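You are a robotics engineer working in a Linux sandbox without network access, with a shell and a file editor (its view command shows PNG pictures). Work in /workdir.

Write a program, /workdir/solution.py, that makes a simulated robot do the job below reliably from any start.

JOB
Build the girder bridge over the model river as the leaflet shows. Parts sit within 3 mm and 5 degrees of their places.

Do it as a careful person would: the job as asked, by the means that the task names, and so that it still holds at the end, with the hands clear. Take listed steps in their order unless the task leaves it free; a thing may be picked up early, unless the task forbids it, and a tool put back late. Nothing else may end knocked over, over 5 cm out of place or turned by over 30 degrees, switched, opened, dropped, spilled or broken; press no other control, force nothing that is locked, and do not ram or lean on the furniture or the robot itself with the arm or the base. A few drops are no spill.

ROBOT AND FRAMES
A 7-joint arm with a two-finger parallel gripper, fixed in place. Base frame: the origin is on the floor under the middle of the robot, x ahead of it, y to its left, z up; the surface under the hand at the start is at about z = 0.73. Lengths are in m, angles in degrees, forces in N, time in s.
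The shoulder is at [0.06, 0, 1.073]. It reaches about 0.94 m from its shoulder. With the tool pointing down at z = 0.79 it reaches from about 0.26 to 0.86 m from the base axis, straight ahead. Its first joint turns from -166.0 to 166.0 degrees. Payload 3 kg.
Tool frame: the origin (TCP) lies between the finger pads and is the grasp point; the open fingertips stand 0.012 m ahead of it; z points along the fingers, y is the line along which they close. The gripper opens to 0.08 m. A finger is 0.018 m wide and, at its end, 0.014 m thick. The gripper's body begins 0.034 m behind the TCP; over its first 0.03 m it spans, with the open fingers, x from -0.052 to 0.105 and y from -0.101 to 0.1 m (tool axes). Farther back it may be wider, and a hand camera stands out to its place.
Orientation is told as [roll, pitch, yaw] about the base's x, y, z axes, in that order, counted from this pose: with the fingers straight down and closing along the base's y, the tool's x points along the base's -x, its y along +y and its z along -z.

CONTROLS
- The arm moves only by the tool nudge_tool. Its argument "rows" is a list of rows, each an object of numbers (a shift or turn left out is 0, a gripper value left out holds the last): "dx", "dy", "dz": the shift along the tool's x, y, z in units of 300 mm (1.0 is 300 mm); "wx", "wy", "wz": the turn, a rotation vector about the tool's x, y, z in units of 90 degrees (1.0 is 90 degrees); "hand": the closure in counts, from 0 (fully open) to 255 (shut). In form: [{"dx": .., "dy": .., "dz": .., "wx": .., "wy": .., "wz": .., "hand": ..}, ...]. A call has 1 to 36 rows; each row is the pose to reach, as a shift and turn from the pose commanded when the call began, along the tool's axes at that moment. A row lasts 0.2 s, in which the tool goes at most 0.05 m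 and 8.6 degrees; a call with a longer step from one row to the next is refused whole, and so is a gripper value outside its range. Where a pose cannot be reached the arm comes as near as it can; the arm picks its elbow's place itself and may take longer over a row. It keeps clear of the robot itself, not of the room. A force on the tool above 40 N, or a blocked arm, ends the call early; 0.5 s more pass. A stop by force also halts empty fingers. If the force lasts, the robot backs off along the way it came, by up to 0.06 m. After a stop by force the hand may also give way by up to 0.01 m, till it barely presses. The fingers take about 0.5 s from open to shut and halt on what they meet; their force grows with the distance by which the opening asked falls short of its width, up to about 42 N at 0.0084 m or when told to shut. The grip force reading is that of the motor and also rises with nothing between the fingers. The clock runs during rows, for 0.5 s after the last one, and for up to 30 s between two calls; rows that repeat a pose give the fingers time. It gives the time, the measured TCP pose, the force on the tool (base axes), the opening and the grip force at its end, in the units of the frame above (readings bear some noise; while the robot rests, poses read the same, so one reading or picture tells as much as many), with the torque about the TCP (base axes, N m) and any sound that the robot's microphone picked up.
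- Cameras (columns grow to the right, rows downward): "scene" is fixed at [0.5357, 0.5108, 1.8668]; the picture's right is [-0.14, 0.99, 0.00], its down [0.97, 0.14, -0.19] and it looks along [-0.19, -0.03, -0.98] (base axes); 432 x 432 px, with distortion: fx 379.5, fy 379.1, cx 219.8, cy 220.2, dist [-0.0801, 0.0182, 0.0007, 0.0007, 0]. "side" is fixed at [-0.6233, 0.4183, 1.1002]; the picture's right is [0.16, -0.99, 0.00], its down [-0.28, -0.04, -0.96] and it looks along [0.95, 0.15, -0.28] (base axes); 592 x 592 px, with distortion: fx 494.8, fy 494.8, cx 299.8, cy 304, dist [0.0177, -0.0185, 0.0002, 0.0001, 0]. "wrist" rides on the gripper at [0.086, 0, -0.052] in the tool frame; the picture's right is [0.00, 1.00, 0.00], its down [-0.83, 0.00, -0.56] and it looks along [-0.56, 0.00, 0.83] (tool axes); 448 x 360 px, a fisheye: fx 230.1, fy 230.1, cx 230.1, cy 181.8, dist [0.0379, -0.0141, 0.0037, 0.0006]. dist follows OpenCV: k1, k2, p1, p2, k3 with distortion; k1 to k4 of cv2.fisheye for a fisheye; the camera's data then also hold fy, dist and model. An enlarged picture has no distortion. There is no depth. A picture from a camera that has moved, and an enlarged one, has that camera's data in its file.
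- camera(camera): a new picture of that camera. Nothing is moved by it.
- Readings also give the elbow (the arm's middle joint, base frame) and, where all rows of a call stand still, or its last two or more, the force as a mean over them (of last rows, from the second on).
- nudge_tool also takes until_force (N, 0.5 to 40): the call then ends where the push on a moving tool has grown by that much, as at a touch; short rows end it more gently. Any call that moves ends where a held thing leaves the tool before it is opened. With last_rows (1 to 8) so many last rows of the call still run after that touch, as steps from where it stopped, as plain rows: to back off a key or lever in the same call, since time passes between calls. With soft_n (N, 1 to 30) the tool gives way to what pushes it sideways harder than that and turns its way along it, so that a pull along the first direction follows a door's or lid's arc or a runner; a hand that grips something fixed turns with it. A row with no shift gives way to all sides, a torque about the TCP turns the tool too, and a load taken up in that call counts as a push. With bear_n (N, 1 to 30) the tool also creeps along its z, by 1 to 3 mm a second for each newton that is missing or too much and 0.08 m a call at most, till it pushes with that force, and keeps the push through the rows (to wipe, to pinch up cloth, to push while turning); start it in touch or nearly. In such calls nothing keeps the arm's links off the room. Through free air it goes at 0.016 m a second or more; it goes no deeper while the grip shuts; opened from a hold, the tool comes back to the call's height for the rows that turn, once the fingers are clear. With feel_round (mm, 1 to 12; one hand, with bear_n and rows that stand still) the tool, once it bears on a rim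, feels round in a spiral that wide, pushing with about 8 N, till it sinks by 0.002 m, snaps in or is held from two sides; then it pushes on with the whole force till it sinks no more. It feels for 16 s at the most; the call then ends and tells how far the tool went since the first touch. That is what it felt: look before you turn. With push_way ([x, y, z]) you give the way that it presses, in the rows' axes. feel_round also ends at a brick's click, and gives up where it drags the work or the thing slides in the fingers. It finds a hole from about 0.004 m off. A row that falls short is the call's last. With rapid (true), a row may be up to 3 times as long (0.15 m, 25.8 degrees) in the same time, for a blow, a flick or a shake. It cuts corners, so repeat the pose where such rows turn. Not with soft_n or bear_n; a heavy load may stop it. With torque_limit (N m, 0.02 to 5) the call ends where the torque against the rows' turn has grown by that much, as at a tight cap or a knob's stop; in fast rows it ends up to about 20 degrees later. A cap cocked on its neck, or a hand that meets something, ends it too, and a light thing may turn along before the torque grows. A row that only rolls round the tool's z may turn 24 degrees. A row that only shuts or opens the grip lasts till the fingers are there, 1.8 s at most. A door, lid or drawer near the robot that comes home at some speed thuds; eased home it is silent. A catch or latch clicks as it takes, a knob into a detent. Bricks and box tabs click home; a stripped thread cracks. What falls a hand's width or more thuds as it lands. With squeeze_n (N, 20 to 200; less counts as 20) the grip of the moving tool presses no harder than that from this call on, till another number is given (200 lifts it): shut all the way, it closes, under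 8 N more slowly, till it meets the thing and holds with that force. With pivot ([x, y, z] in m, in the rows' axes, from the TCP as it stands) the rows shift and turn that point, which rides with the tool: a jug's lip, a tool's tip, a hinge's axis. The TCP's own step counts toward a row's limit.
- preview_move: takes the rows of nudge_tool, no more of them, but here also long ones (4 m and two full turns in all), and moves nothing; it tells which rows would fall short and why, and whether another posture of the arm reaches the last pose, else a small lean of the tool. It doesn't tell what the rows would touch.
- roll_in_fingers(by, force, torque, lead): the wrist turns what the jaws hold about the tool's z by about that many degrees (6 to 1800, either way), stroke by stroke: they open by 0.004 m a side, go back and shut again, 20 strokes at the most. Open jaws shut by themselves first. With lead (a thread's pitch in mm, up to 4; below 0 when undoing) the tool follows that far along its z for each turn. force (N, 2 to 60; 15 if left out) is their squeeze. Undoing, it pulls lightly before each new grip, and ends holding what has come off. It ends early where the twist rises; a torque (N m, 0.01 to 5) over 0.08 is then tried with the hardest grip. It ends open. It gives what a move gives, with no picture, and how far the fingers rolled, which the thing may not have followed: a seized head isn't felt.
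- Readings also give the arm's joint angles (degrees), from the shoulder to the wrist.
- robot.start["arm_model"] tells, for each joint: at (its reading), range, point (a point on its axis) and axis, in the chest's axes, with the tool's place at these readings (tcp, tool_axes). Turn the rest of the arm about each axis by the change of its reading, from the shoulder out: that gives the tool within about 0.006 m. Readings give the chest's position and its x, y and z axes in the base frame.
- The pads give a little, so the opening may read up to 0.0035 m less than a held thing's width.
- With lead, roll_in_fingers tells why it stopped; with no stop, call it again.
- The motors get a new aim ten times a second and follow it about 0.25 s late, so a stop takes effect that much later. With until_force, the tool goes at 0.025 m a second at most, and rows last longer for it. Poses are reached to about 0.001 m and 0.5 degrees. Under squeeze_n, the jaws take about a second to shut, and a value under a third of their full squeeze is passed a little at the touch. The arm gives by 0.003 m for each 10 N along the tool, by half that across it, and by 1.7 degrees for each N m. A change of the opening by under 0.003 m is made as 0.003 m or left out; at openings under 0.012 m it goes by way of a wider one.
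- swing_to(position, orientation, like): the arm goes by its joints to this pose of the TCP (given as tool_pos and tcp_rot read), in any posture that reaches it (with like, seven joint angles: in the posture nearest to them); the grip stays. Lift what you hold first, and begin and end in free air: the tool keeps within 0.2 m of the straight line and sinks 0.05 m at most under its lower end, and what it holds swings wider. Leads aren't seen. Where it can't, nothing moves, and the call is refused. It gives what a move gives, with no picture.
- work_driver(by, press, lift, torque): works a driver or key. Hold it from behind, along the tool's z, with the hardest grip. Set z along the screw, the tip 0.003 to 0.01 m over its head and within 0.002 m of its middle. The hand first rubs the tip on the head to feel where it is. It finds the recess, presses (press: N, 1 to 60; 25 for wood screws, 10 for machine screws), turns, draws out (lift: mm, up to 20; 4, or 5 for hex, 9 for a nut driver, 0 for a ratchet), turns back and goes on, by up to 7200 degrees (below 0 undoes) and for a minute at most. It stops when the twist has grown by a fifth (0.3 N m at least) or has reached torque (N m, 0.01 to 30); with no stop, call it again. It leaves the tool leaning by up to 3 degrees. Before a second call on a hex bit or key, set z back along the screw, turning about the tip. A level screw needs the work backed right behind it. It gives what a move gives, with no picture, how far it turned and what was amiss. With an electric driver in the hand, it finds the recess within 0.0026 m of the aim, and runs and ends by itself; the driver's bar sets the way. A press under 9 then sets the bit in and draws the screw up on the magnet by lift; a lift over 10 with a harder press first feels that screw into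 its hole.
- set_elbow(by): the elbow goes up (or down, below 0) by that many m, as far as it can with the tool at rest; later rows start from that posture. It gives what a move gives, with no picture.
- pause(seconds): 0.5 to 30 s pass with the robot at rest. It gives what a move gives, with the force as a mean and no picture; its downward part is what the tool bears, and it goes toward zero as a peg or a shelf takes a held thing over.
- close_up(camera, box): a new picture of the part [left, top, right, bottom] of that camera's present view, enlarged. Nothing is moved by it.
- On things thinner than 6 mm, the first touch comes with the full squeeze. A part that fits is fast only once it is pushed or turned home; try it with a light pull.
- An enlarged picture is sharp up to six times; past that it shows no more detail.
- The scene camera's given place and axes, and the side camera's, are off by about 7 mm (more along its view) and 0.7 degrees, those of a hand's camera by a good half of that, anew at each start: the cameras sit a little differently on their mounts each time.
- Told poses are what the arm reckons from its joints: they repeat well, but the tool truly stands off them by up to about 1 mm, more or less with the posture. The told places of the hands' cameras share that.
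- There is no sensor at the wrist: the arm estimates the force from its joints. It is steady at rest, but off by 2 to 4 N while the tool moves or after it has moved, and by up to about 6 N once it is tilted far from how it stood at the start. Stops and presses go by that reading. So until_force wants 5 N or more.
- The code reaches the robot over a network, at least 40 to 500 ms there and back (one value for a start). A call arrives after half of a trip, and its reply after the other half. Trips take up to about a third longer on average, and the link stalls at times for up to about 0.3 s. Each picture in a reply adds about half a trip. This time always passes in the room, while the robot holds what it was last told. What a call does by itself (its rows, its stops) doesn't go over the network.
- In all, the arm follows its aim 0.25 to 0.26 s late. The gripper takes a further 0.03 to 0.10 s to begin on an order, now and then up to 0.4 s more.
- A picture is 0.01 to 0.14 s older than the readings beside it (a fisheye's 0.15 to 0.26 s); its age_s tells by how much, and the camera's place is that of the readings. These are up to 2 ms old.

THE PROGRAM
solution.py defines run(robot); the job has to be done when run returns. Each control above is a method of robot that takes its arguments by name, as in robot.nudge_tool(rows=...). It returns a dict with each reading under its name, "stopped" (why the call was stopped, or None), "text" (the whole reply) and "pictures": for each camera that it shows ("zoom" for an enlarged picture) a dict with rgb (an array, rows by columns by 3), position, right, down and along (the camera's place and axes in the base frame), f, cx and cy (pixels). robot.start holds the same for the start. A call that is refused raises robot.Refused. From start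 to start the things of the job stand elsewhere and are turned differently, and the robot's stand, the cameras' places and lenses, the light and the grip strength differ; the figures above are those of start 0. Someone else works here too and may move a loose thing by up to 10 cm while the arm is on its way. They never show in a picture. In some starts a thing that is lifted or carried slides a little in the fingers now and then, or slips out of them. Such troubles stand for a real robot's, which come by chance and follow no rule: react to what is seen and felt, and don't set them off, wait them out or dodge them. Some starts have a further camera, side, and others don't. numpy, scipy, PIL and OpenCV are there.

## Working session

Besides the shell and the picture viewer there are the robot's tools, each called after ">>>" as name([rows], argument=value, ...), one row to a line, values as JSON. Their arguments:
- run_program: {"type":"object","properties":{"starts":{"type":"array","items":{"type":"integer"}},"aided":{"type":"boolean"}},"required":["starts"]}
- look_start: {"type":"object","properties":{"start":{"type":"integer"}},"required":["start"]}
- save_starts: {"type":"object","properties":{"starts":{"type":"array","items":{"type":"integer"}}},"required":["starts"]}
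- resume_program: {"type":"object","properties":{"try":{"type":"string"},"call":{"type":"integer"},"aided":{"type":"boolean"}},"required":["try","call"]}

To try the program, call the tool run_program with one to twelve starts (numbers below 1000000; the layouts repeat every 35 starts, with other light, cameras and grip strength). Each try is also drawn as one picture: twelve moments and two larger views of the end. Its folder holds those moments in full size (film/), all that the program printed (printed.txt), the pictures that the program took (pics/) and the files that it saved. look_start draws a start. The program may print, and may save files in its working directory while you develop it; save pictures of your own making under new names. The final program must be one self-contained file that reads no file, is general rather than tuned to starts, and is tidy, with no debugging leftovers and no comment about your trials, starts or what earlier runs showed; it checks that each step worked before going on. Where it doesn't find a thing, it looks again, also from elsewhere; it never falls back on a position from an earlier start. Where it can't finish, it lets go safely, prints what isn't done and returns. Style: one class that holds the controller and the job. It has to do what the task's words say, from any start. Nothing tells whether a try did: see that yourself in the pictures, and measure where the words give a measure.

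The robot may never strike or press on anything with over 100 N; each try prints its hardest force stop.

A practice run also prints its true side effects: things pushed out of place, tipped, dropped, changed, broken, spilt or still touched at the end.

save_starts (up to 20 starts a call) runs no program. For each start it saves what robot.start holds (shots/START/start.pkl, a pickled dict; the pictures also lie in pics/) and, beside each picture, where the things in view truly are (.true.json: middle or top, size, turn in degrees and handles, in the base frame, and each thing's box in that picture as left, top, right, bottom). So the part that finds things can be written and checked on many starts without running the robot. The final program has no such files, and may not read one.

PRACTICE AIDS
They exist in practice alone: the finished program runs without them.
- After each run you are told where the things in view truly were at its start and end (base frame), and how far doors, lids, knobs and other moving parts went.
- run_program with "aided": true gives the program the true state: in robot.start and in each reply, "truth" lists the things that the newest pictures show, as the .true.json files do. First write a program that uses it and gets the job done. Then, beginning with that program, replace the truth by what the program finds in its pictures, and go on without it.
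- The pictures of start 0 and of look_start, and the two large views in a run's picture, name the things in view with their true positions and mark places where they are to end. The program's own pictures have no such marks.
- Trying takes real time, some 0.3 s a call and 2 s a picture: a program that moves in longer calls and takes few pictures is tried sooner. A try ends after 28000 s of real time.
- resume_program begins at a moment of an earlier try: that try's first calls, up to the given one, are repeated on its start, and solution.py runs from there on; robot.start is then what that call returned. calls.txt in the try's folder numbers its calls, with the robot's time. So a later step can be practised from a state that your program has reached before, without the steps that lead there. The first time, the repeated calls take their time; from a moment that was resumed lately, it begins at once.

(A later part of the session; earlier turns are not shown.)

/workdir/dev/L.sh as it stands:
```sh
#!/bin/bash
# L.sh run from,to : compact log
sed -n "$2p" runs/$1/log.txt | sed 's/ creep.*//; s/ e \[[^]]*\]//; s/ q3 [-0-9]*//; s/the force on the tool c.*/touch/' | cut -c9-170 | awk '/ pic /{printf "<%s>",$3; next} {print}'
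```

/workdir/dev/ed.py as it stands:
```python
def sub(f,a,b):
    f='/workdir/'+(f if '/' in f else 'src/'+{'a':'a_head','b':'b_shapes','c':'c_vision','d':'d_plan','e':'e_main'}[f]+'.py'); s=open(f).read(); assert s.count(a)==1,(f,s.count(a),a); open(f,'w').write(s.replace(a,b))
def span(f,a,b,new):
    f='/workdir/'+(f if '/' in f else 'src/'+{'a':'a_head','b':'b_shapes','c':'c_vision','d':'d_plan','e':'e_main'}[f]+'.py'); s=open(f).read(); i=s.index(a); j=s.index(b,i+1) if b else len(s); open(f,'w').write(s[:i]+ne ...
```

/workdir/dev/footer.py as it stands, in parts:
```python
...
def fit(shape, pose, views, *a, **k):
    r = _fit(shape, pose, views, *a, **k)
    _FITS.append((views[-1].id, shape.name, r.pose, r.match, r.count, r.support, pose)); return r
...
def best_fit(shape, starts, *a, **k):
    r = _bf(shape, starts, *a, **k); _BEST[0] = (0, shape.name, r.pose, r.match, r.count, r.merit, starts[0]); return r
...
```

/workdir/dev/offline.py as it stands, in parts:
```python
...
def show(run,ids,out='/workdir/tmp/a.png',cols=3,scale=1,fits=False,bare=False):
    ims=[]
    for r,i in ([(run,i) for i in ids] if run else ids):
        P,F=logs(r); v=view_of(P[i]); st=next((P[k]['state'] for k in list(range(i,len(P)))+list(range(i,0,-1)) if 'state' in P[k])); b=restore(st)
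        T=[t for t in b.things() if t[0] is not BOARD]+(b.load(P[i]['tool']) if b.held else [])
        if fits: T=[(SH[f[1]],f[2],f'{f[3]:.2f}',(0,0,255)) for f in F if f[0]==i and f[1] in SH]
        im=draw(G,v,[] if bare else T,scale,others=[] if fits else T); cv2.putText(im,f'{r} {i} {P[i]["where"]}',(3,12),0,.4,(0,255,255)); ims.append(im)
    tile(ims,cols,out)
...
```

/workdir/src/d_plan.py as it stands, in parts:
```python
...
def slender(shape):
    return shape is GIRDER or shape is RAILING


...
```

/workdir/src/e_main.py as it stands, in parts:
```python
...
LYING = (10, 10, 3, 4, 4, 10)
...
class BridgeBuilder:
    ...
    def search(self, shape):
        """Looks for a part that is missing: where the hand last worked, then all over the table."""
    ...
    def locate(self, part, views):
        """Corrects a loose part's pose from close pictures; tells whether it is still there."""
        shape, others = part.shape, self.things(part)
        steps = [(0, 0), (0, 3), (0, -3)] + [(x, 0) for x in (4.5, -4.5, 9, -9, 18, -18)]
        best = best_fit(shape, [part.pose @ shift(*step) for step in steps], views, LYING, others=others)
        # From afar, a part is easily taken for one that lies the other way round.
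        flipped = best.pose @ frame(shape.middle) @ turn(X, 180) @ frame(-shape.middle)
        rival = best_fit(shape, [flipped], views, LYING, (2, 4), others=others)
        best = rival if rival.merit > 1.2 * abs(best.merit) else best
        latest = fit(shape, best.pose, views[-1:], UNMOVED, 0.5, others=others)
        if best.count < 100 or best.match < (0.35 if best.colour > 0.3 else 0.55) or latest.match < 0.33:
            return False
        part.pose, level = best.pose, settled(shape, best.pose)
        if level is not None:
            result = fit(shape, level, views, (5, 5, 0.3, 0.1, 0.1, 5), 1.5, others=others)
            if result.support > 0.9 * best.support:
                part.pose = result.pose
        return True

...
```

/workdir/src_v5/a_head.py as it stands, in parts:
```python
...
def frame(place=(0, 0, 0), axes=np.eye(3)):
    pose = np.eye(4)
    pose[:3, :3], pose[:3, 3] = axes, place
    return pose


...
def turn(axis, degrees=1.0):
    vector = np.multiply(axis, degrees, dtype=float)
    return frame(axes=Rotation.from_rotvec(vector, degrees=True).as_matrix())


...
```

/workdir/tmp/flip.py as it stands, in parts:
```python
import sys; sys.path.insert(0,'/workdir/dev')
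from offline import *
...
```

>>> run_program(starts=[243,250,262,275], aided=true)

```text
start 243: the program ran to its end; ended at 786 s after 524 calls; force stops 0; side effects: none; picture: runs/025_start243/film.png
truly, at the start (base frame, m): river base middle [0.317, 0.364, 0.742], turned -150.0 degrees; stone pier middle [0.131, 0.638, 0.765], turned -147.0 degrees; pier cap middle [0.022, 0.501, 0.746], turned -39.0 degrees; plate girder middle [0.232, 0.661, 0.757], turned -54.0 degrees; cross beam middle [0.125, 0.575, 0.748], turned 35.0 degrees; cross beam middle [0.031, 0.662, 0.748], turned -59.0 degrees; bridge railing middle [0.198, 0.637, 0.758], turned -54.0 degrees; stone pier middle [0.561, -0.037, 0.765], turned 157.0 degrees; pier cap middle [0.54, 0.061, 0.746], turned -51.0 degrees; plate girder middle [0.687, 0.219, 0.757], turned -51.0 degrees; cross beam middle [0.5, 0.11, 0.748], turned -51.0 degrees; cross beam middle [0.438, 0.125, 0.748], turned 138.0 degrees; bridge railing middle [0.655, 0.193, 0.758], turned -51.0 degrees; track deck middle [0.605, 0.151, 0.747], turned -51.0 degrees; bridge parts board middle [0.138, 0.593, 0.743], turned -54.0 degrees
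truly, at the end (base frame, m): river base middle [0.317, 0.364, 0.742], turned -150.0 degrees; stone pier middle [0.244, 0.322, 0.773], turned -150.0 degrees; pier cap middle [0.244, 0.322, 0.8], turned -150.0 degrees; plate girder middle [0.302, 0.39, 0.815], turned -150.0 degrees; cross beam middle [0.4, 0.412, 0.831], turned 30.0 degrees; cross beam middle [0.345, 0.38, 0.831], turned -150.0 degrees; bridge railing middle [0.34, 0.325, 0.85], turned -150.0 degrees; stone pier middle [0.391, 0.407, 0.773], turned -150.0 degrees; pier cap middle [0.391, 0.407, 0.8], turned 30.0 degrees; plate girder middle [0.332, 0.338, 0.815], turned -150.0 degrees; cross beam middle [0.29, 0.348, 0.831], turned 30.0 degrees; cross beam middle [0.235, 0.315, 0.831], turned -150.0 degrees; bridge railing middle [0.295, 0.402, 0.85], turned 30.0 degrees; track deck middle [0.318, 0.364, 0.838], turned 30.0 degrees; bridge parts board middle [0.138, 0.593, 0.743], turned -54.0 degrees; bridge leaflet middle [0.707, 0.536, 0.863], turned -32.0 degrees
Trouble: drop girder.
Trouble: drop girder.
Trouble: drop railing.
Trouble: drop railing.
Trouble: the fingers did not close on the railing.
The bridge is built.

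start 250: the program ran to its end; ended at 1559 s after 863 calls; force stops 1, the hardest at 40 N; side effects: none; picture: runs/025_start250/film.png
truly, at the start (base frame, m): river base middle [0.412, 0.468, 0.742], turned 30.0 degrees; stone pier middle [0.069, 0.648, 0.765], turned -44.0 degrees; pier cap middle [0.258, 0.633, 0.746], turned -153.0 degrees; plate girder middle [0.293, 0.749, 0.757], turned -54.0 degrees; cross beam middle [0.218, 0.574, 0.748], turned 38.0 degrees; cross beam middle [0.138, 0.772, 0.748], turned -140.0 degrees; bridge railing middle [0.259, 0.724, 0.758], turned -54.0 degrees; stone pier middle [0.592, 0.093, 0.765], turned 123.0 degrees; pier cap middle [0.544, 0.173, 0.746], turned -45.0 degrees; plate girder middle [0.675, 0.345, 0.757], turned -45.0 degrees; cross beam middle [0.499, 0.218, 0.748], turned -45.0 degrees; cross beam middle [0.463, 0.255, 0.748], turned -45.0 degrees; bridge railing middle [0.646, 0.315, 0.758], turned -45.0 degrees; track deck middle [0.599, 0.269, 0.747], turned -45.0 degrees; bridge parts board middle [0.199, 0.68, 0.743], turned -54.0 degrees
truly, at the end (base frame, m): river base middle [0.412, 0.468, 0.742], turned 30.0 degrees; stone pier middle [0.338, 0.426, 0.773], turned 30.0 degrees; pier cap middle [0.339, 0.426, 0.8], turned -150.0 degrees; plate girder middle [0.427, 0.443, 0.815], turned -150.0 degrees; cross beam middle [0.329, 0.421, 0.831], turned 31.0 degrees; cross beam middle [0.44, 0.485, 0.831], turned -149.0 degrees; bridge railing middle [0.389, 0.507, 0.85], turned -150.0 degrees; stone pier middle [0.486, 0.511, 0.773], turned -150.0 degrees; pier cap middle [0.485, 0.511, 0.8], turned 30.0 degrees; plate girder middle [0.397, 0.495, 0.815],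 turned 30.0 degrees; cross beam middle [0.384, 0.453, 0.831], turned 31.0 degrees; cross beam middle [0.495, 0.517, 0.831], turned 31.0 degrees; bridge railing middle [0.434, 0.43, 0.85], turned -150.0 degrees; track deck middle [0.412, 0.468, 0.838], turned 30.0 degrees; bridge parts board middle [0.198, 0.681, 0.743], turned -54.0 degrees; bridge leaflet middle [0.659, 0.658, 0.863], turned -42.0 degrees
Trouble: the pier does not go home.
Trouble: drop girder.
Trouble: no cap is to be seen.
Trouble: no cap is to be seen.
Trouble: no cap is to be seen.
Trouble: drop girder.
Trouble: the fingers did not close on the girder.
Trouble: drop railing.
Trouble: drop railing.
The bridge is built.

start 262: the program ran to its end; ended at 2687 s after 827 calls; force stops 0; side effects: none; picture: runs/025_start262/film.png
truly, at the start (base frame, m): river base middle [0.459, 0.54, 0.742], turned -50.0 degrees; stone pier middle [0.05, 0.769, 0.763], turned 170.0 degrees; pier cap middle [0.11, 0.674, 0.746], turned -49.0 degrees; plate girder middle [0.291, 0.791, 0.757], turned -49.0 degrees; cross beam middle [0.219, 0.7, 0.748], turned -98.0 degrees; cross beam middle [0.146, 0.59, 0.748], turned -9.0 degrees; bridge railing middle [0.26, 0.764, 0.758], turned -49.0 degrees; stone pier middle [0.654, 0.093, 0.763], turned -156.0 degrees; pier cap middle [0.598, 0.201, 0.746], turned -42.0 degrees; plate girder middle [0.72, 0.379, 0.757], turned -42.0 degrees; cross beam middle [0.551, 0.243, 0.748], turned -42.0 degrees; cross beam middle [0.478, 0.304, 0.747], turned 44.0 degrees; bridge railing middle [0.692, 0.348, 0.758], turned -42.0 degrees; track deck middle [0.648, 0.3, 0.747], turned -42.0 degrees; bridge deck board middle [0.642, 0.293,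 0.743], turned -42.0 degrees
truly, at the end (base frame, m): river base middle [0.459, 0.54, 0.742], turned -50.0 degrees; stone pier middle [0.405, 0.605, 0.773], turned 130.0 degrees; pier cap middle [0.406, 0.605, 0.8], turned -50.0 degrees; plate girder middle [0.482, 0.56, 0.815], turned -51.0 degrees; cross beam middle [0.398, 0.615, 0.831], turned 130.0 degrees; cross beam middle [0.438, 0.566, 0.831], turned -50.0 degrees; bridge railing middle [0.424, 0.513, 0.85], turned 130.0 degrees; stone pier middle [0.514, 0.475, 0.773], turned 130.0 degrees; pier cap middle [0.514, 0.475, 0.8], turned -50.0 degrees; plate girder middle [0.436, 0.522, 0.815], turned -51.0 degrees; cross beam middle [0.479, 0.517, 0.831], turned -50.0 degrees; cross beam middle [0.52, 0.467, 0.831], turned -50.0 degrees; bridge railing middle [0.567, 0.421, 0.813], turned -48.0 degrees; track deck middle [0.458, 0.542, 0.838], turned -50.0 degrees; bridge deck board middle [0.642, 0.293, 0.743], turned -42.0 degrees
Trouble: drop girder.
Trouble: the fingers met something beside the girder.
Trouble: the girder has slipped from the fingers.
Trouble: drop girder.
Trouble: the fingers met something beside the track.
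Trouble: drop railing.
Trouble: the railing does not seem to sit right.
Trouble: no railing is to be seen.
Trouble: no railing is to be seen.
Trouble: no railing is to be seen.
Trouble: no railing is to be seen.
Trouble: no railing is to be seen.
                            ~~~~~^^
  File "solution.py", line 1481, in run
    stage()
    ~~~~~^^
  File "solution.py", line 1479, in <lambda>
    for stage in (lambda: (self.survey(), self.build()), self.free_hand):
                                          ~~~~~~~~~~^^
  File "solution.py", line 1470, in build
    action()
    ~~~~~~^^
  File "solution.py", line 1578, in _recover
    if _NREC[n] > 5: raise KeyError('dev abort: too many troubles on one step')
                     ^^^^^^^^^^^^^^^^^^^^^^^^^^^^^^^^^^^^^^^^^^^^^^^^^^^^^^^^^^
KeyError: 'dev abort: too many troubles on one step'

start 275: the program ran to its end; ended at 721 s after 287 calls; force stops 0; side effects: gb rail b is still touched; picture: runs/025_start275/film.png
truly, at the start (base frame, m): river base middle [0.319, 0.424, 0.742], turned 51.0 degrees; stone pier middle [0.018, 0.698, 0.765], turned -51.0 degrees; pier cap middle [-0.004, 0.58, 0.746], turned -160.0 degrees; plate girder middle [0.21, 0.697, 0.757], turned -51.0 degrees; cross beam middle [0.191, 0.582, 0.748], turned -123.0 degrees; cross beam middle [0.086, 0.474, 0.748], turned 72.0 degrees; bridge railing middle [0.177, 0.671, 0.758], turned -51.0 degrees; stone pier middle [0.554, 0.077, 0.765], turned -146.0 degrees; pier cap middle [0.444, 0.062, 0.746], turned -144.0 degrees; plate girder middle [0.578, 0.292, 0.757], turned -43.0 degrees; cross beam middle [0.406, 0.16, 0.748], turned -43.0 degrees; cross beam middle [0.338, 0.17, 0.748], turned -47.0 degrees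; bridge railing middle [0.549, 0.262, 0.758], turned -43.0 degrees; track deck middle [0.504, 0.214, 0.747], turned -43.0 degrees; bridge deck board middle [0.498, 0.208, 0.743], turned -43.0 degrees
truly, at the end (base frame, m): river base middle [0.319, 0.424, 0.742], turned 51.0 degrees; stone pier middle [0.265, 0.359, 0.773], turned -130.0 degrees; pier cap middle [0.373, 0.49, 0.8], turned -129.0 degrees; plate girder middle [0.341, 0.406, 0.815], turned -129.0 degrees; cross beam middle [0.192, 0.582, 0.748], turned -123.0 degrees; cross beam middle [0.086, 0.474, 0.748], turned 72.0 degrees; bridge railing middle [0.177, 0.671, 0.758], turned -51.0 degrees; stone pier middle [0.373, 0.49, 0.773], turned -129.0 degrees; pier cap middle [0.264, 0.359, 0.8], turned -130.0 degrees; plate girder middle [-0.016, 0.632, 0.741], turned 40.0 degrees; cross beam middle [0.383, 0.185, 0.748], turned -34.0 degrees; cross beam middle [0.261, 0.223, 0.74], turned -37.0 degrees; bridge railing middle [0.039, 0.645, 0.744], turned 39.0 degrees; track deck middle [0.474, 0.255, 0.747], turned -34.0 degrees; bridge parts board middle [0.12, 0.624, 0.743], turned -51.0 degrees
Trouble: drop girder.
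Trouble: the fingers met something beside the girder.
Trouble: the fingers met something beside the girder.
Trouble: the fingers met something beside the girder.
Trouble: the fingers met something beside the girder.
Trouble: the fingers met something beside the girder.
Trouble: the fingers met something beside the girder.
                            ~~~~~^^
  File "solution.py", line 1481, in run
    stage()
    ~~~~~^^
  File "solution.py", line 1479, in <lambda>
    for stage in (lambda: (self.survey(), self.build()), self.free_hand):
                                          ~~~~~~~~~~^^
  File "solution.py", line 1470, in build
    action()
    ~~~~~~^^
  File "solution.py", line 1578, in _recover
    if _NREC[n] > 5: raise KeyError('dev abort: too many troubles on one step')
                     ^^^^^^^^^^^^^^^^^^^^^^^^^^^^^^^^^^^^^^^^^^^^^^^^^^^^^^^^^^
KeyError: 'dev abort: too many troubles on one step'
```

```bash
cd /workdir; for r in 243 250 262 275; do echo "=== $r"; grep -n "DROP\|!!\|STOOD\|berth$\|clear$" runs/025_start$r/log.txt | cut -c1-190; done
```

```text
=== 243
196:[  559] ** DROP girder 9 18
197:[  559] !! build_in drop girder []
241:[  707]   plan 15.80 grasp [14 13.4 22][90 0 30] open 46.0 berth
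264:[  773]   STOOD? girder believed tilt -0.5 [558.2 114.6 854.3] [([0.558, 0.113, 0.853], 90), ([0.332, 0.339, 0.815], 0)]
278:[  807] ** DROP girder 2 30
279:[  807] !! build_in drop girder []
290:[  848]   plan 17.01 grasp [14 13.4 22][90 0 30] open 46.0 berth
313:[  901]   STOOD? girder believed tilt -0.1 [558.7 114.2 854.3] [([0.559, 0.113, 0.853], 90), ([0.332, 0.339, 0.815], 0)]
503:[ 1561] ** DROP railing 2 18
504:[ 1561] !! build_in drop railing []
564:[ 1737] ** DROP railing 4 17
565:[ 1737] !! build_in drop railing []
576:[ 1787]   plan 15.29 grasp [0 13.5 24][-90 0 145] open 42.0 berth
585:[ 1813] !! pick the fingers did not close on the railing []
595:[ 1876]   plan 17.32 grasp [0 13.5 24][-90 0 145] open 35.0 berth
619:[ 1959]   STOOD? railing believed tilt 0.2 [178.1 537.7 840.7] [([0.34, 0.324, 0.85], 0), ([0.177, 0.536, 0.84], 90)]
=== 250
146:[  429] !! build_in the pier does not go home [0.58, 0.58, 0.59, 0.35, 0.32, 0.3, 0.38, 0.4]
300:[  841] ** DROP girder 6 18
301:[  841] !! build_in drop girder []
372:[ 1210] !! search no cap is to be seen [0.5, 0.5, 0.5, 0.5, 0.51, 0.4, 0.51, 0.48]
442:[ 1658] !! search no cap is to be seen [0.5, 0.49, 0.49, 0.5, 0.5, 0.39, 0.5, 0.47]
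511:[ 1997] !! search no cap is to be seen [0.49, 0.49, 0.49, 0.49, 0.49, 0.4, 0.49, 0.48]
554:[ 2136]   plan 16.54 grasp [56 13.4 22][-90 0 150] open 46.0 berth
576:[ 2195]   STOOD? girder believed tilt -0.6 [556.3 227.5 853.4] [([0.428, 0.443, 0.815], 0), ([0.555, 0.228, 0.853], 90)]
592:[ 2251] ** DROP girder 11 24
593:[ 2251] !! build_in drop girder []
610:[ 2387]   plan 18.68 grasp [-98 -3.2 21.2][60 0 0] open 40.8 clear
616:[ 2445]   plan 18.62 grasp [-98 1.1 19.2][75 0 0] open 43.7 clear
641:[ 2562]   plan 18.06 grasp [-28 13.4 21.3][90 0 30] open 44.6 berth
650:[ 2582] !! pick the fingers did not close on the girder []
661:[ 2639]   plan 16.09 grasp [0 13.4 22][90 0 30] open 46.0 berth
684:[ 2698]   STOOD? girder believed tilt 0.1 [521.9 192 853.3] [([0.428, 0.443, 0.815], 0), ([0.52, 0.192, 0.853], 90)]
902:[ 3283] ** DROP railing 8 18
903:[ 3283] !! build_in drop railing []
968:[ 3574] ** DROP railing 5 17
969:[ 3574] !! build_in drop railing []
984:[ 3652]   plan 11.69 grasp [0 10.5 24][-90 0 180] open 42.0 clear
1007:[ 3727]   plan 17.31 grasp [0 13.5 24][-90 0 145] open 35.0 berth
1013:[ 3747]   plan 14.99 grasp [0 13.5 24][-90 0 145] open 42.0 berth
1036:[ 3810]   STOOD? railing believed tilt -0.0 [522.1 192.8 840.3] [([0.521, 0.192, 0.84], 90), ([0.434, 0.43, 0.85], 0)]
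=== 262
174:[  615] ** DROP girder 4 13
175:[  615] !! build_in drop girder []
218:[  855]   plan 12.03 grasp [14 -1.9 20.5][120 0 0] open 44.0 clear
226:[  875] !! pick the fingers met something beside the girder []
236:[  969]   plan 12.68 grasp [0 0.3 21.7][120 0 0] open 44.0 clear
273:[ 1180] !! go the girder has slipped from the fingers []
302:[ 1260] ** DROP girder 1 17
303:[ 1260] !! build_in drop girder []
464:[ 1948] !! pick the fingers met something beside the track []
518:[ 2153] ** DROP railing 8 14
519:[ 2153] !! build_in drop railing []
533:[ 2279]   plan 10.20 grasp [0 10.5 24][90 0 0] open 42.0 clear
557:[ 2400]   plan 19.99 grasp [0 13.5 24][90 0 35] open 42.0 berth
579:[ 2489]   STOOD? railing believed tilt 0.1 [574.8 217.6 839.8] [([0.576, 0.219, 0.84], 90), ([0.567, 0.421, 0.813], 38)]
622:[ 2677] !! build_in the railing does not seem to sit right [0.59, 0.71, 0.29, 0.62, 0.29, 0.33, 0.33, 0.7]
735:[ 3528] !! search no railing is to be seen [0.55, 0.55, 0.55, 0.55, 0.36, 0.55, 0.55, 0.55]
814:[ 4238] !! search no railing is to be seen [0.54, 0.54, 0.54, 0.54, 0.54, 0.5, 0.54, 0.54]
890:[ 5203] !! search no railing is to be seen [0.55, 0.55, 0.55, 0.55, 0.55, 0.55, 0.55, 0.55]
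968:[ 6115] !! search no railing is to be seen [0.56, 0.56, 0.56, 0.56, 0.55, 0.55, 0.56, 0.56]
1045:[ 7032] !! search no railing is to be seen [0.55, 0.55, 0.55, 0.55, 0.55, 0.49, 0.55, 0.55]
=== 275
168:[  548] ** DROP girder 5 16
169:[  548] !! build_in drop girder []
212:[  814]   plan 13.80 grasp [0 2.4 23][120 0 0] open 44.0 clear
242:[ 1017]   plan 13.27 grasp [0 13.4 22][-90 0 150] open 46.0 berth
250:[ 1046] !! pick the fingers met something beside the girder []
264:[ 1140]   plan 13.87 grasp [-14 13.4 22][-90 0 150] open 46.0 berth
270:[ 1208]   plan 13.18 grasp [-14 13.4 22][-90 0 150] open 46.0 berth
278:[ 1225] !! pick the fingers met something beside the girder []
292:[ 1300]   plan 14.19 grasp [14 13.4 22][-90 0 150] open 46.0 berth
300:[ 1326] !! pick the fingers met something beside the girder []
314:[ 1537]   plan 14.39 grasp [-28 13.4 20.8][-90 0 150] open 43.5 berth
322:[ 1567] !! pick the fingers met something beside the girder []
337:[ 1694]   plan 14.43 grasp [0 13.4 22][90 0 30] open 46.0 berth
346:[ 1718] !! pick the fingers met something beside the girder []
361:[ 1793]   plan 14.96 grasp [56 13.4 22][-90 0 150] open 46.0 berth
367:[ 1867]   plan 13.83 grasp [28 13.4 21.3][-90 0 150] open 44.6 berth
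375:[ 1890] !! pick the fingers met something beside the girder []
```

```bash
cd /workdir; dev/L.sh 025_start250 84,165 | cut -c1-175
```

```text
<19>  base [0.2 -0.2 0.4 -0.1 0 -0.2] m=0.51
  misfit pier 0.43 [0 0.3 1.2 0.5 -0.3 -0.1] [338.1 426.1 746.9][0.5 -0.1 119.4] m=0.58/0.24 n=331
== complete pier 1
  plan 0.15 grasp [0 0 37.6][180 0 180] open 46.2 direct
  #66 nudge 18 [] t=101.7 [571 126.6 852.8] [-27.5, 0.9, 32.0] F [0 -1 -1] w 46.1 q [18 -12 132 -46 33 27] 
<20>  #68 nudge 8 [] t=104.0 [593 92.3 831.6] [0.1, 1.0, 32.0] F [0 0 0] w 46.1 q [22 5 128 -5 30 -19] 
<21>  locate pier 1.0 [0 0 8.5 0.1 0 0] [592.5 93.5 784.5][-179.9 -0.1 32.4] m=0.70/0.23 n=281
  #70 nudge 2 [] t=105.4 [593.5 92.6 821.4] [0.2, 0.0, 32.0] F [0 -2 1] w 46.1 q [24 6 129 -4 28 -19] 
  #71 nudge 5 ['until'] t=107.7 [593 93.3 775.4] [0.2, 0.0, 32.5] F [0 -2 1] w 46.1 q [30 5 127 -6 23 -19] 
  #72 nudge 2 ['squee'] t=109.1 [593 93.4 775.6] [0.2, 0.0, 32.5] F [1 -2 1] w 31.9 q [30 5 127 -6 23 -19] 
  #73 nudge 4 [] t=110.5 [593.4 93.9 797.7] [0.2, 0.0, 32.5] F [0 -2 -2] w 31.9 q [27 5 128 -5 25 -19] 
  #74 nudge 18 [] t=114.7 [486.1 509.3 812.1] [-0.5, 0.3, 119.6] F [0 -1 0] w 31.9 q [44 25 99 -26 42 -54] 
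<22>  hold [0.4 0 -0.3 -0.1 0.2 0.2] m=0.59/0.22 n=319
  base [0.1 1.2 -1.1 0.1 -0.1 0.3] m=0.57
  #76 nudge 2 ['until'] t=116.5 [484.8 511.6 795.4] [0.1, -0.1, 120.1] F [0 -1 0] w 31.9 q [46 24 98 -26 42 -54] 
<23>  hold [0.2 0 -0.2 0 0 0] m=0.60/0.23 n=319
  base [0 0 0.2 0 0 0] m=0.54
  #78 nudge 2 [] t=118.0 [485.9 512 792.5] [-0.4, -0.2, 120.1] F [0 0 -1] w 31.9 q [46 24 98 -26 41 -54] 
  #79 nudge 2 ['until'] t=119.1 [485.2 512.1 788.8] [-0.3, -0.2, 120.1] F [1 -1 0] w 31.9 q [46 24 98 -27 41 -54] stopped in row 2: touch
<24>  hold [-0.5 0 0.2 -0.2 -0.3 0.1] m=0.60/0.23 n=319
  base [0 0.4 0 0 0 0] m=0.59
  #81 nudge 3 [] t=120.8 [485.3 511.8 799.9] [-0.3, -0.2, 120.1] F [0 -2 -2] w 31.9 q [45 24 99 -26 42 -54] 
  #82 nudge 1 ['until'] t=121.6 [485.4 512.1 795.5] [-0.4, -0.2, 120.1] F [-1 0 0] w 31.9 q [46 24 98 -26 41 -54] 
<25>  hold [0.6 0 -0.3 0.1 0.3 -0.1] m=0.60/0.23 n=319
  base [0.4 0.2 0.6 0 0 0] m=0.55
  #84 nudge 2 [] t=123.2 [485.5 512.1 792.4] [-0.3, -0.2, 119.6] F [1 0 0] w 31.9 q [46 24 98 -26 41 -54] 
  #85 nudge 1 ['until'] t=124.3 [485.3 511.8 787.5] [-0.2, -0.1, 119.7] F [0 -3 0] w 31.9 q [46 24 98 -26 41 -54] stopped in row 1: touch
<26>  hold [0.5 0 0.4 0.1 0.7 0] m=0.54/0.19 n=319
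  base [-0.3 -0.1 -0.1 0 0 0] m=0.59
  #87 nudge 3 [] t=126.1 [485.7 511.5 799.4] [-0.3, -0.1, 119.6] F [0 -2 -2] w 31.9 q [45 24 98 -26 42 -54] 
  #88 nudge 1 ['until'] t=126.9 [484.8 513.5 795.9] [-0.2, -0.6, 120.1] F [0 -2 0] w 31.9 q [46 24 98 -26 41 -54] 
<27>  hold [-0.4 0 -0.6 0 -1.2 -0.1] m=0.57/0.21 n=319
  base [0 -0.3 0.1 0 0 -0.1] m=0.56
  #90 nudge 1 ['until'] t=128.3 [485.6 512.3 794.5] [-0.3, 0.2, 120.0] F [-1 -1 1] w 31.9 q [46 24 98 -26 42 -54] 
<28>  hold [0.1 0 -0.1 0 0 0.1] m=0.59/0.22 n=319
  base [0.2 0.3 -0.4 0 0 0.2] m=0.56
  #92 nudge 2 [] t=129.9 [485.2 512.7 792.1] [-0.3, 0.2, 120.1] F [0 0 0] w 31.9 q [46 24 98 -27 41 -54] 
  #93 nudge 2 ['until'] t=131.0 [485.3 512.9 789] [0.1, 0.8, 120.1] F [0 -2 -2] w 31.9 q [47 24 97 -27 42 -54] stopped in row 2: touch
<29>  hold [-0.1 0 0.1 0.1 -0.4 0] m=0.61/0.23 n=319
  base [-0.1 -0.1 -0.1 0 0 -0.1] m=0.57
  #95 nudge 3 [] t=132.7 [484.6 512.2 799.6] [0.1, 0.8, 120.0] F [1 -2 -2] w 31.9 q [45 24 98 -26 43 -54] 
  #96 nudge 1 ['until'] t=133.5 [485.1 512.8 794.6] [-0.4, 0.7, 120.1] F [0 -2 -1] w 31.9 q [46 24 98 -27 42 -53] 
<30>  hold [0.1 0 -0.1 -0.1 0 0] m=0.59/0.22 n=319
  base [-0.2 0.2 0.2 0 0 0] m=0.57
  #98 nudge 2 [] t=135.1 [485.9 511.8 793.2] [-0.4, 0.7, 120.0] F [0 -1 0] w 31.9 q [46 24 98 -27 42 -54] 
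  #99 nudge 2 ['until'] t=136.2 [485.6 512.7 788.4] [0.1, 0.7, 120.0] F [0 0 1] w 31.9 q [47 24 97 -27 42 -54] stopped in row 2: touch
<31>  hold [-0.4 0 0.2 0 -0.3 0] m=0.59/0.22 n=319
  base [0.4 -0.2 0 0 -0.1 0.1] m=0.57
  #101 nudge 3 [] t=138.0 [485 512.3 799.5] [-0.3, 0.7, 120.0] F [1 -2 -2] w 31.9 q [45 24 98 -26 42 -54] 
!! build_in the pier does not go home [0.58, 0.58, 0.59, 0.35, 0.32, 0.3, 0.38, 0.4]
== recover 1
  #102 nudge 2 [] t=139.0 [485.3 512.5 814.6] [0.1, 0.7, 120.1] F [2 -2 0] w 31.9 q [44 25 98 -26 44 -54] 
== set_down 1
  #103 nudge 17 [] t=143.0 [119.5 624.5 804.3] [-0.2, 0.8, 155.9] F [2 -1 -1] w 31.9 q [43 34 107 -36 41 -48] 
  #104 set_e 0 ['by'] t=144.2 [119.5 624.4 803.9] [-0.2, 0.9, 155.8] F [1 -1 0] w 31.9 q [38 18 109 -20 37 -58] 
<32>  hold [0 0 0 0.1 0.1 0] m=0.60/0.23 n=319
  #106 nudge 2 ['until'] t=145.8 [118.5 621.6 792.2] [-0.2, 0.9, 156.3] F [1 -2 -1] w 31.9 q [39 17 109 -20 35 -58] 
<33>  hold [0.1 0 0 0 0 0] m=0.60/0.23 n=319
  #108 nudge 2 ['until'] t=147.3 [117.8 621.6 780] [-0.3, 0.8, 156.3] F [-1 -1 -1] w 31.9 q [40 16 108 -20 34 -58] 
  #109 nudge 2 ['until'] t=148.4 [118 621.9 775.2] [-0.2, 0.8, 156.3] F [2 -2 1] w 31.9 q [41 16 108 -21 34 -58] stopped in row 2: touch
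  #110 nudge 2 [] t=149.6 [117.9 621.9 775.2] [-0.2, 0.8, 156.3] F [2 -2 0] w 52.1 q [41 16 108 -21 34 -58] 
  #111 nudge 5 [] t=151.2 [117.8 621.5 830.2] [-0.2, 0.8, 156.3] F [0 -2 0] w 52.1 q [34 19 110 -18 39 -59] 
  #112 nudge 5 [] t=152.8 [117.1 621.5 912.2] [-0.2, 0.8, 156.3] F [-1 -2 0] w 52.1 q [26 23 110 -14 47 -62] 
== rescan 1
  #114 nudge 14 [] t=156.4 [114.3 580.9 994.3] [-0.2, -1.1, 84.6] F [0 0 1] w 79.9 q [11 17 118 -4 51 3] 
<34>  #117 nudge 10 [] t=159.2 [155.4 671 990.8] [-0.3, 21.0, 54.3] F [1 -2 1] w 79.9 q [42 10 67 2 91 27] 
```

```bash
cd /workdir; python - <<'E'
import sys; sys.path.insert(0,'/workdir/dev')
from ed import *
span('e','''        # From afar, a part is easily taken''','''        latest = fit(''','''        if slender(shape) and best.match < 0.6:
            # From afar, it is easily taken for one that lies the other way round.
            flipped = best.pose @ frame(shape.middle) @ turn(X, 180) @ frame(-shape.middle)
            rival = best_fit(shape, [flipped], views, LYING, (2, 4), others=others)
            best = rival if rival.merit > 1.3 * abs(best.merit) else best
''')
E
grep -n "stopped" runs/025_start250/log.txt | grep -v until | cut -c1-220; dev/L.sh 025_start250 298,325 | cut -c1-175;  dev/L.sh 025_start275 236,262 | cut -c1-175
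```

```text
  #219 nudge 4 [] t=312.1 [676.4 344.9 790.8] [-0.1, -0.2, 134.3] F [-1 -2 -1] w 6.0 q [51 18 87 -20 46 -94] 
  #220 nudge 8 [] t=314.5 [576 384 829.2] [0.0, 0.0, 91.7] F [2 -2 1] w 16.1 q [36 13 106 -12 40 -47] 
** DROP girder 6 18
!! build_in drop girder []
== recover 4
  #221 nudge 2 [] t=315.7 [576 383.8 829.1] [0.0, 0.0, 91.7] F [2 -2 1] w 23.0 q [36 13 106 -12 40 -47] 
  #222 nudge 5 [] t=317.2 [576.1 383.3 912.9] [0.0, 0.0, 91.8] F [0 -2 0] w 23.0 q [28 15 106 -10 48 -49] 
== rescan 4
  #224 nudge 12 [] t=320.7 [543 359.5 993.6] [0.0, -1.2, 36.3] F [2 -1 0] w 79.9 q [13 10 113 -3 52 2] 
<65>  #227 nudge 13 [] t=324.1 [632.8 359.7 990.7] [-0.1, 21.0, -23.3] F [0 -3 0] w 79.9 q [36 4 78 14 80 47] 
<66>  base [0 -0.5 -0.4 0.1 0.2 0] m=0.48
  misfit cap inf [-17.5 -0.8 2.4 -1.1 -3.6 -0.1] [348 411.7 793.7][-1.1 -3.6 119.8] m=0.36/0.00 n=74
  misfit cap 0.47 [1.2 -0.3 0.5 -1.1 -0.8 0.2] [485.7 512.3 791.8][-1 -0.7 120.1] m=0.50/0.22 n=776
  misfit cap inf [-17.5 -0.8 2.4 -1.1 -3.6 -0.1] [348 411.7 793.7][-1.1 -3.6 119.8] m=0.36/0.00 n=74
  loose girder [643.2 374 747.9][71.7 -3.7 122.4] 0.67
  ?? UNKNOWN cap [0.339, 0.426, 0.8] -150.0 0
== complete cap 3
== search 3
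== rescan 3
  #230 nudge 13 [] t=355.2 [543.7 358.8 994.3] [0.0, -1.1, 36.7] F [1 0 1] w 79.9 q [13 10 113 -3 52 2] 
<67>  #233 nudge 13 [] t=358.6 [632.8 359 990.6] [0.0, 20.9, -23.3] F [-1 -1 -1] w 79.9 q [35 2 78 16 80 47] 
<68>  base [0.3 0.1 0.5 -0.1 0 0.2] m=0.51
  misfit cap 0.15 [0.3 -0.3 0 -1 -0.2 0] [486.2 512 791.9][-1 -0.1 120] m=0.53/0.24 n=784
  misfit cap nan [-11.7 -2.7 3.7 0.6 0.1 -0.9] [347 417.8 795.5][0.6 0.2 119.2] m=0.46/0.00 n=35
  loose girder [-3.8 617.9 742.2][90.7 0 -140.1] 0.33
  ?? UNKNOWN beam [0.383, 0.185, 0.748] -34.0 0
  ?? UNKNOWN beam [0.261, 0.223, 0.74] -37.0 0
  ?? UNKNOWN railing [0.028, 0.652, 0.746] 38.0 90
  ?? UNKNOWN deck [0.474, 0.255, 0.747] -34.0 0
== complete girder 5
  plan 13.27 grasp [0 13.4 22][-90 0 150] open 46.0 berth
  #188 nudge 24 [] t=400.9 [-76.2 649.9 841.4] [28.8, 30.0, -139.5] F [1 -2 -2] w 45.8 q [50 13 79 -45 80 -81] 
<49>  #190 nudge 8 [] t=403.8 [-39.4 617.9 820.5] [1.1, 29.9, -139.5] F [0 1 -2] w 45.8 q [34 11 113 -64 36 -66] 
<50>  locate girder 1.0 [1.3 -1.7 -0.7 -3.1 0 1] [-29.7 646.8 742.7][-91.4 1.1 -140] m=0.30/0.02 n=755
  #192 nudge 2 [] t=406.0 [-35.4 621.1 794.8] [-0.4, 29.8, -140.2] F [-2 0 -2] w 45.8 q [37 8 112 -66 33 -63] 
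  #193 nudge 5 ['until'] t=408.7 [-19.6 632.7 761.9] [0.2, 30.2, -140.0] F [0 1 0] w 46.2 q [42 6 108 -69 32 -62] stopped in row 5: touch
!! pick the fingers met something beside the girder []
== recover 5
  #194 nudge 2 [] t=410.1 [-20.7 632.4 760.9] [0.2, 30.2, -139.9] F [1 1 -1] w 53.2 q [42 6 108 -69 32 -61] 
  #195 nudge 8 [] t=412.5 [-19.8 632.9 915] [0.2, 30.1, -139.9] F [-1 2 -2] w 53.2 q [24 14 115 -55 40 -78] 
== rescan 5
  #197 nudge 22 [] t=418.3 [1 577.3 995.6] [0.2, -1.0, 95.9] F [0 1 -2] w 80.1 q [10 16 118 -3 51 2] 
<51>  #200 nudge 9 [] t=421.7 [21.7 673.7 989.7] [-0.1, 20.9, 65.9] F [-1 1 -1] w 80.1 q [41 9 69 3 90 26] 
<52>  ?? UNKNOWN beam [0.383, 0.185, 0.748] -34.0 0
  ?? UNKNOWN beam [0.261, 0.223, 0.74] -37.0 0
  ?? UNKNOWN railing [0.033, 0.649, 0.745] 40.0 74
  ?? UNKNOWN deck [0.474, 0.255, 0.747] -34.0 0
```

```bash
cd /workdir; dev/L.sh 025_start275 166,236 | grep -v "nudge" | cut -c1-175; grep -n "40 N\|above 40\|force" runs/025_start250/log.txt | grep -v "'until'" | cut -c1-220 | head -5; python - <<'E'
import sys; sys.path.insert(0,'/workdir/dev')
from offline import *
show('025_start275',[37,38,41,42,47,48])
E
```

```text
** DROP girder 5 16
!! build_in drop girder []
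== recover 4
== rescan 4
<38>  base [-0.1 -0.2 0 -0.2 0.2 -0.1] m=0.70
  misfit cap 0.09 [0 -0.1 0 0.1 0.4 -0.1] [264.1 359.1 792.2][0.2 0.6 140.4] m=0.82/0.15 n=290
  misfit cap 0.35 [-0.4 -0.2 0.3 -1.2 0.8 -0.2] [372.8 490 792.4][-1.2 1.1 140.2] m=0.71/0.23 n=436
  misfit girder inf [-0.2 0.3 5 1.5 1 0.5] [341 405.6 801.3][1.3 1 51] m=0.11/-0.01 n=457
  loose girder [539.2 320.7 739.6][62.9 -0.6 -43.3] 0.41
== complete girder 4
  plan 0.18 grasp [0 0 30][180 0 0] open 20.0 direct
<40>  locate girder 1.0 [0.1 0.1 -4.4 0.9 0 0] [208.9 696.8 781.2][-178.4 -0.2 -51] m=0.63/0.20 n=668
<41>  hold [0 0 0.3 0 0 0.1] m=0.73/0.12 n=230
  base [0.1 0.7 0 0.2 0 -0.1] m=0.71
<42>  hold [0 0 0 0 0.1 0] m=0.73/0.13 n=244
  base [0 -0.3 0 0 0 -0.1] m=0.71
<44>  base [-0.1 0 0.1 0 0 0.1] m=0.68
  misfit girder 0.15 [0.1 0.1 0.4 -0.1 -0.1 0.1] [341 405.8 796.6][-0.3 0 50.5] m=0.69/0.30 n=790
== complete girder 5
  plan 13.80 grasp [0 2.4 23][120 0 0] open 44.0 clear
<46>  locate girder 1.0 [1.3 -0.1 -3.5 -1.3 -1.7 0.6] [514.8 293.4 758.7][-119.4 0.7 -41.9] m=0.33/0.06 n=815
== set_down 5
  #174 set_e 0 ['by'] t=347.6 [-0.3 612.5 790.9] [-2.9, 0.1, -141.3] F [0 2 0] w 11.5 q [38 19 113 -20 30 -110] 
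== rescan 5
<48>  loose girder [-3.8 617.9 742.2][90.7 0 -140.1] 0.33
```

View /workdir/tmp/a.png

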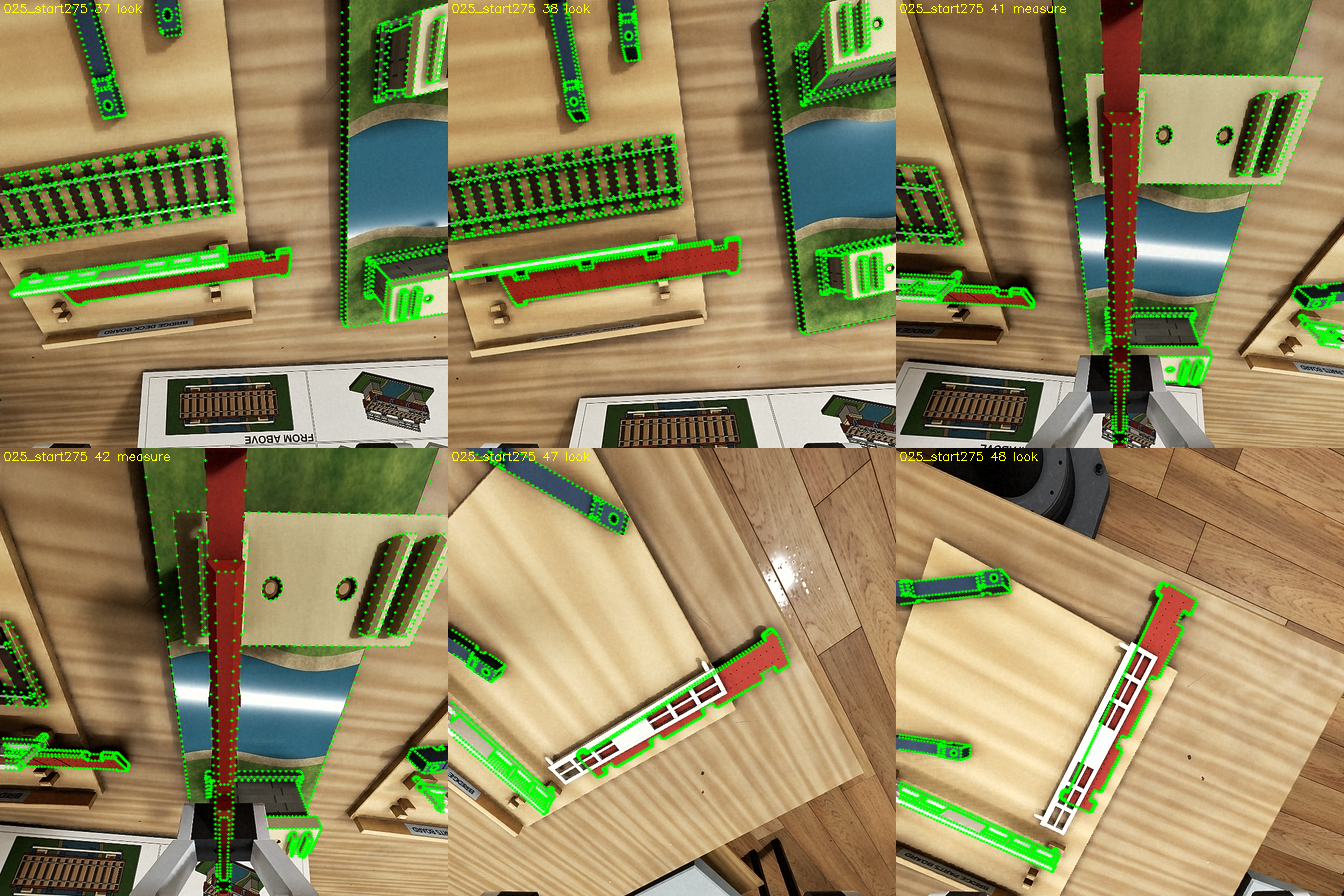

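```bash
cd /workdir; dev/L.sh 025_start250 172,196 | cut -c1-150 | grep -v "set_e"; python - <<'E'
import glob,re,collections
cnt=collections.Counter(); tot=collections.Counter(); ex=[]
for f in sorted(glob.glob('/workdir/runs/02[0-5]_*/log.txt')):
    L=open(f).read().split('\n'); name=None; n=0; on=False
    for l in L+['== complete x']:
        if '== complete' in l or '== recover' in l:
            if name and on: tot[name]+=1; cnt[name,n]+=1; (n>0) and ex.append((f[14:26],name,n))
            name=l.split('complete ')[1].rsplit(' ',1)[0] if 'complete' in l else None; n=0; on=False; prev=''
        if '  hold' in l: on=True
        if on and name and 'nudge' in l and "[]" in l and 'stopped' in prevn and "'until'" in prevn and float(re.search(r' w ([\d.]+)',l).group(1))<float(re.search(r' w ([\d.]+)',prevn).group(1))+1: n+=1
        if 'nudge' in l: prevn=l
print(tot); print(ex)
E
python - <<'E'
import sys; sys.path.insert(0,'/workdir/dev')
from offline import *
show('025_start250',[23,24],cols=2,scale=1.6)
E
```

```text
  base [-0.7 -1 0.7 0.1 0.2 0] m=0.58
  misfit pier 0.57 [0.2 0.8 1.6 1.4 -0.3 -0.5] [337.3 426 747.3][1.5 -0.2 119.3] m=0.63/0.28 n=324
  misfit pier inf [-1.2 -1 2 0.7 -0.7 -0.1] [487 510.1 747.7][0.8 -0.7 119.7] m=0.29/0.01 n=305
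== complete pier 1
  plan 0.22 grasp [0 0 37.6][180 0 180] open 46.2 direct
  #127 nudge 24 [] t=206.1 [135.7 657.2 853.5] [27.5, 0.5, 156.1] F [1 -1 -1] w 46.1 q [56 25 67 -12 87 -67] 
  #128 nudge 2 [] t=207.1 [133.4 658.4 850.7] [27.5, 0.5, 156.0] F [1 -1 1] w 46.1 q [56 25 67 -12 87 -67] 
<38>  #130 nudge 8 [] t=209.4 [118.5 621.1 830.4] [-0.3, 0.7, 155.6] F [0 0 2] w 46.1 q [35 23 110 -22 39 -56] 
<39>  locate pier 1.0 [0 0 8.5 0 0 0] [119.1 621.7 784.5][-180 -0.1 156.1] m=0.67/0.24 n=281
  #132 nudge 2 [] t=210.7 [119 621.8 820.6] [0.0, 0.0, 156.1] F [1 -2 1] w 46.1 q [36 22 110 -21 38 -58] 
  #133 nudge 5 ['until'] t=213.1 [118.8 621.6 776] [0.0, 0.0, 156.1] F [0 -1 2] w 46.1 q [42 20 108 -24 34 -56] 
  #134 nudge 2 ['squee'] t=214.8 [118.8 621.5 776.1] [-0.2, 0.1, 156.1] F [1 0 0] w 31.9 q [42 20 108 -24 34 -56] 
  #135 nudge 4 [] t=216.1 [118.6 621.4 798.1] [-0.2, 0.1, 156.1] F [2 -1 -2] w 31.9 q [39 21 109 -23 36 -57] 
  #136 nudge 16 [] t=219.9 [486.1 510.7 813.6] [-0.2, 0.0, 119.9] F [0 0 1] w 31.9 q [41 12 100 -12 40 -62] 
<40>  hold [0.1 0 -0.9 0.2 0.1 0.4] m=0.57/0.21 n=320
  base [0.3 1.1 -0.4 0 -0.1 0] m=0.59
  #138 nudge 2 ['until'] t=221.8 [485.1 511.1 795.4] [0.2, 0.1, 119.9] F [-1 -2 0] w 31.9 q [43 12 99 -13 40 -62] 
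<41>  hold [0.2 0 -0.2 0 0 0] m=0.61/0.24 n=320
  base [0.6 0 0.2 0 0 -0.1] m=0.56
  #140 nudge 2 [] t=223.3 [485.2 512.8 794.1] [-0.2, 0.0, 119.9] F [-1 -1 -1] w 31.9 q [43 12 99 -13 39 -62] 
  #141 nudge 2 ['until'] t=224.4 [485.8 511.3 788.9] [-0.2, 0.0, 119.9] F [-1 -3 1] w 31.9 q [44 12 99 -13 38 -62] stopped in row 2: touch
Counter({'cross beam': 64, 'pier': 59, 'girder': 56, 'cap': 43, 'railing': 40, 'track': 16})
[('021_start126', 'pier', 4), ('021_start136', 'pier', 1), ('021_start136', 'cap', 2), ('021_start136', 'cross beam', 1), ('021_start140', 'pier', 1), ('021_start140', 'railing', 1), ('021_start143', 'pier', 1), ('021_start174', 'pier', 1), ('023_start175', 'pier', 1), ('023_start175', 'pier', 1), ('023_start175', 'cap', 3), ('023_start202', 'pier', 2), ('024_start211', 'pier', 1), ('024_start215', 'pier', 3), ('024_start219', 'pier', 1), ('024_start230', 'pier', 1), ('024_start230', 'cap', 1), ('025_start243', 'cap', 2), ('025_start250', 'pier', 1), ('025_start250', 'pier', 4), ('025_start250', 'pier', 1), ('025_start250', 'girder', 1), ('025_start250', 'cross beam', 1)]
```

View /workdir/tmp/a.png

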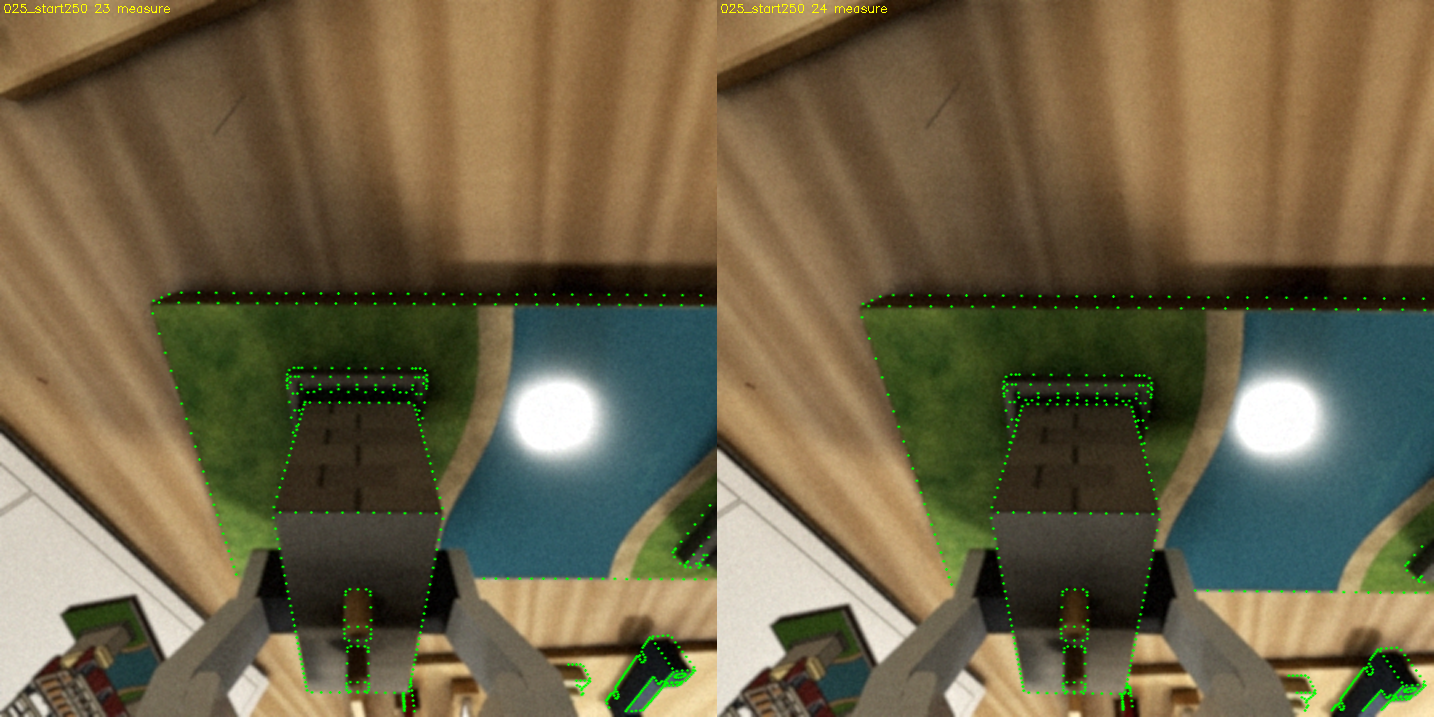

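```bash
cd /workdir; sed -n '76,82p' runs/025_start250/calls.txt | cut -c1-160; cat > solution.py <<'E'
def run(robot):
    def show(r): print(r['t'], r['tool_pos'], r['tcp_rot'], r['wrist_force'], r['stopped'], '|', r['text'][:420].replace('\n',' '))
    print(robot.start['tool_pos'], robot.start['t'])
    r = robot.nudge_tool(rows=[{'dz': 0}] * 3, bear_n=9, feel_round=2, push_way=[0, 0, 1]); show(r)
    r = robot.nudge_tool(rows=[{'dz': 0}] * 2); show(r)
E
```

```text
76 116.5 s nudge_tool
77 116.5 s close_up
78 118.0 s nudge_tool
79 119.1 s nudge_tool
80 119.2 s close_up
81 120.8 s nudge_tool
82 121.6 s nudge_tool
```

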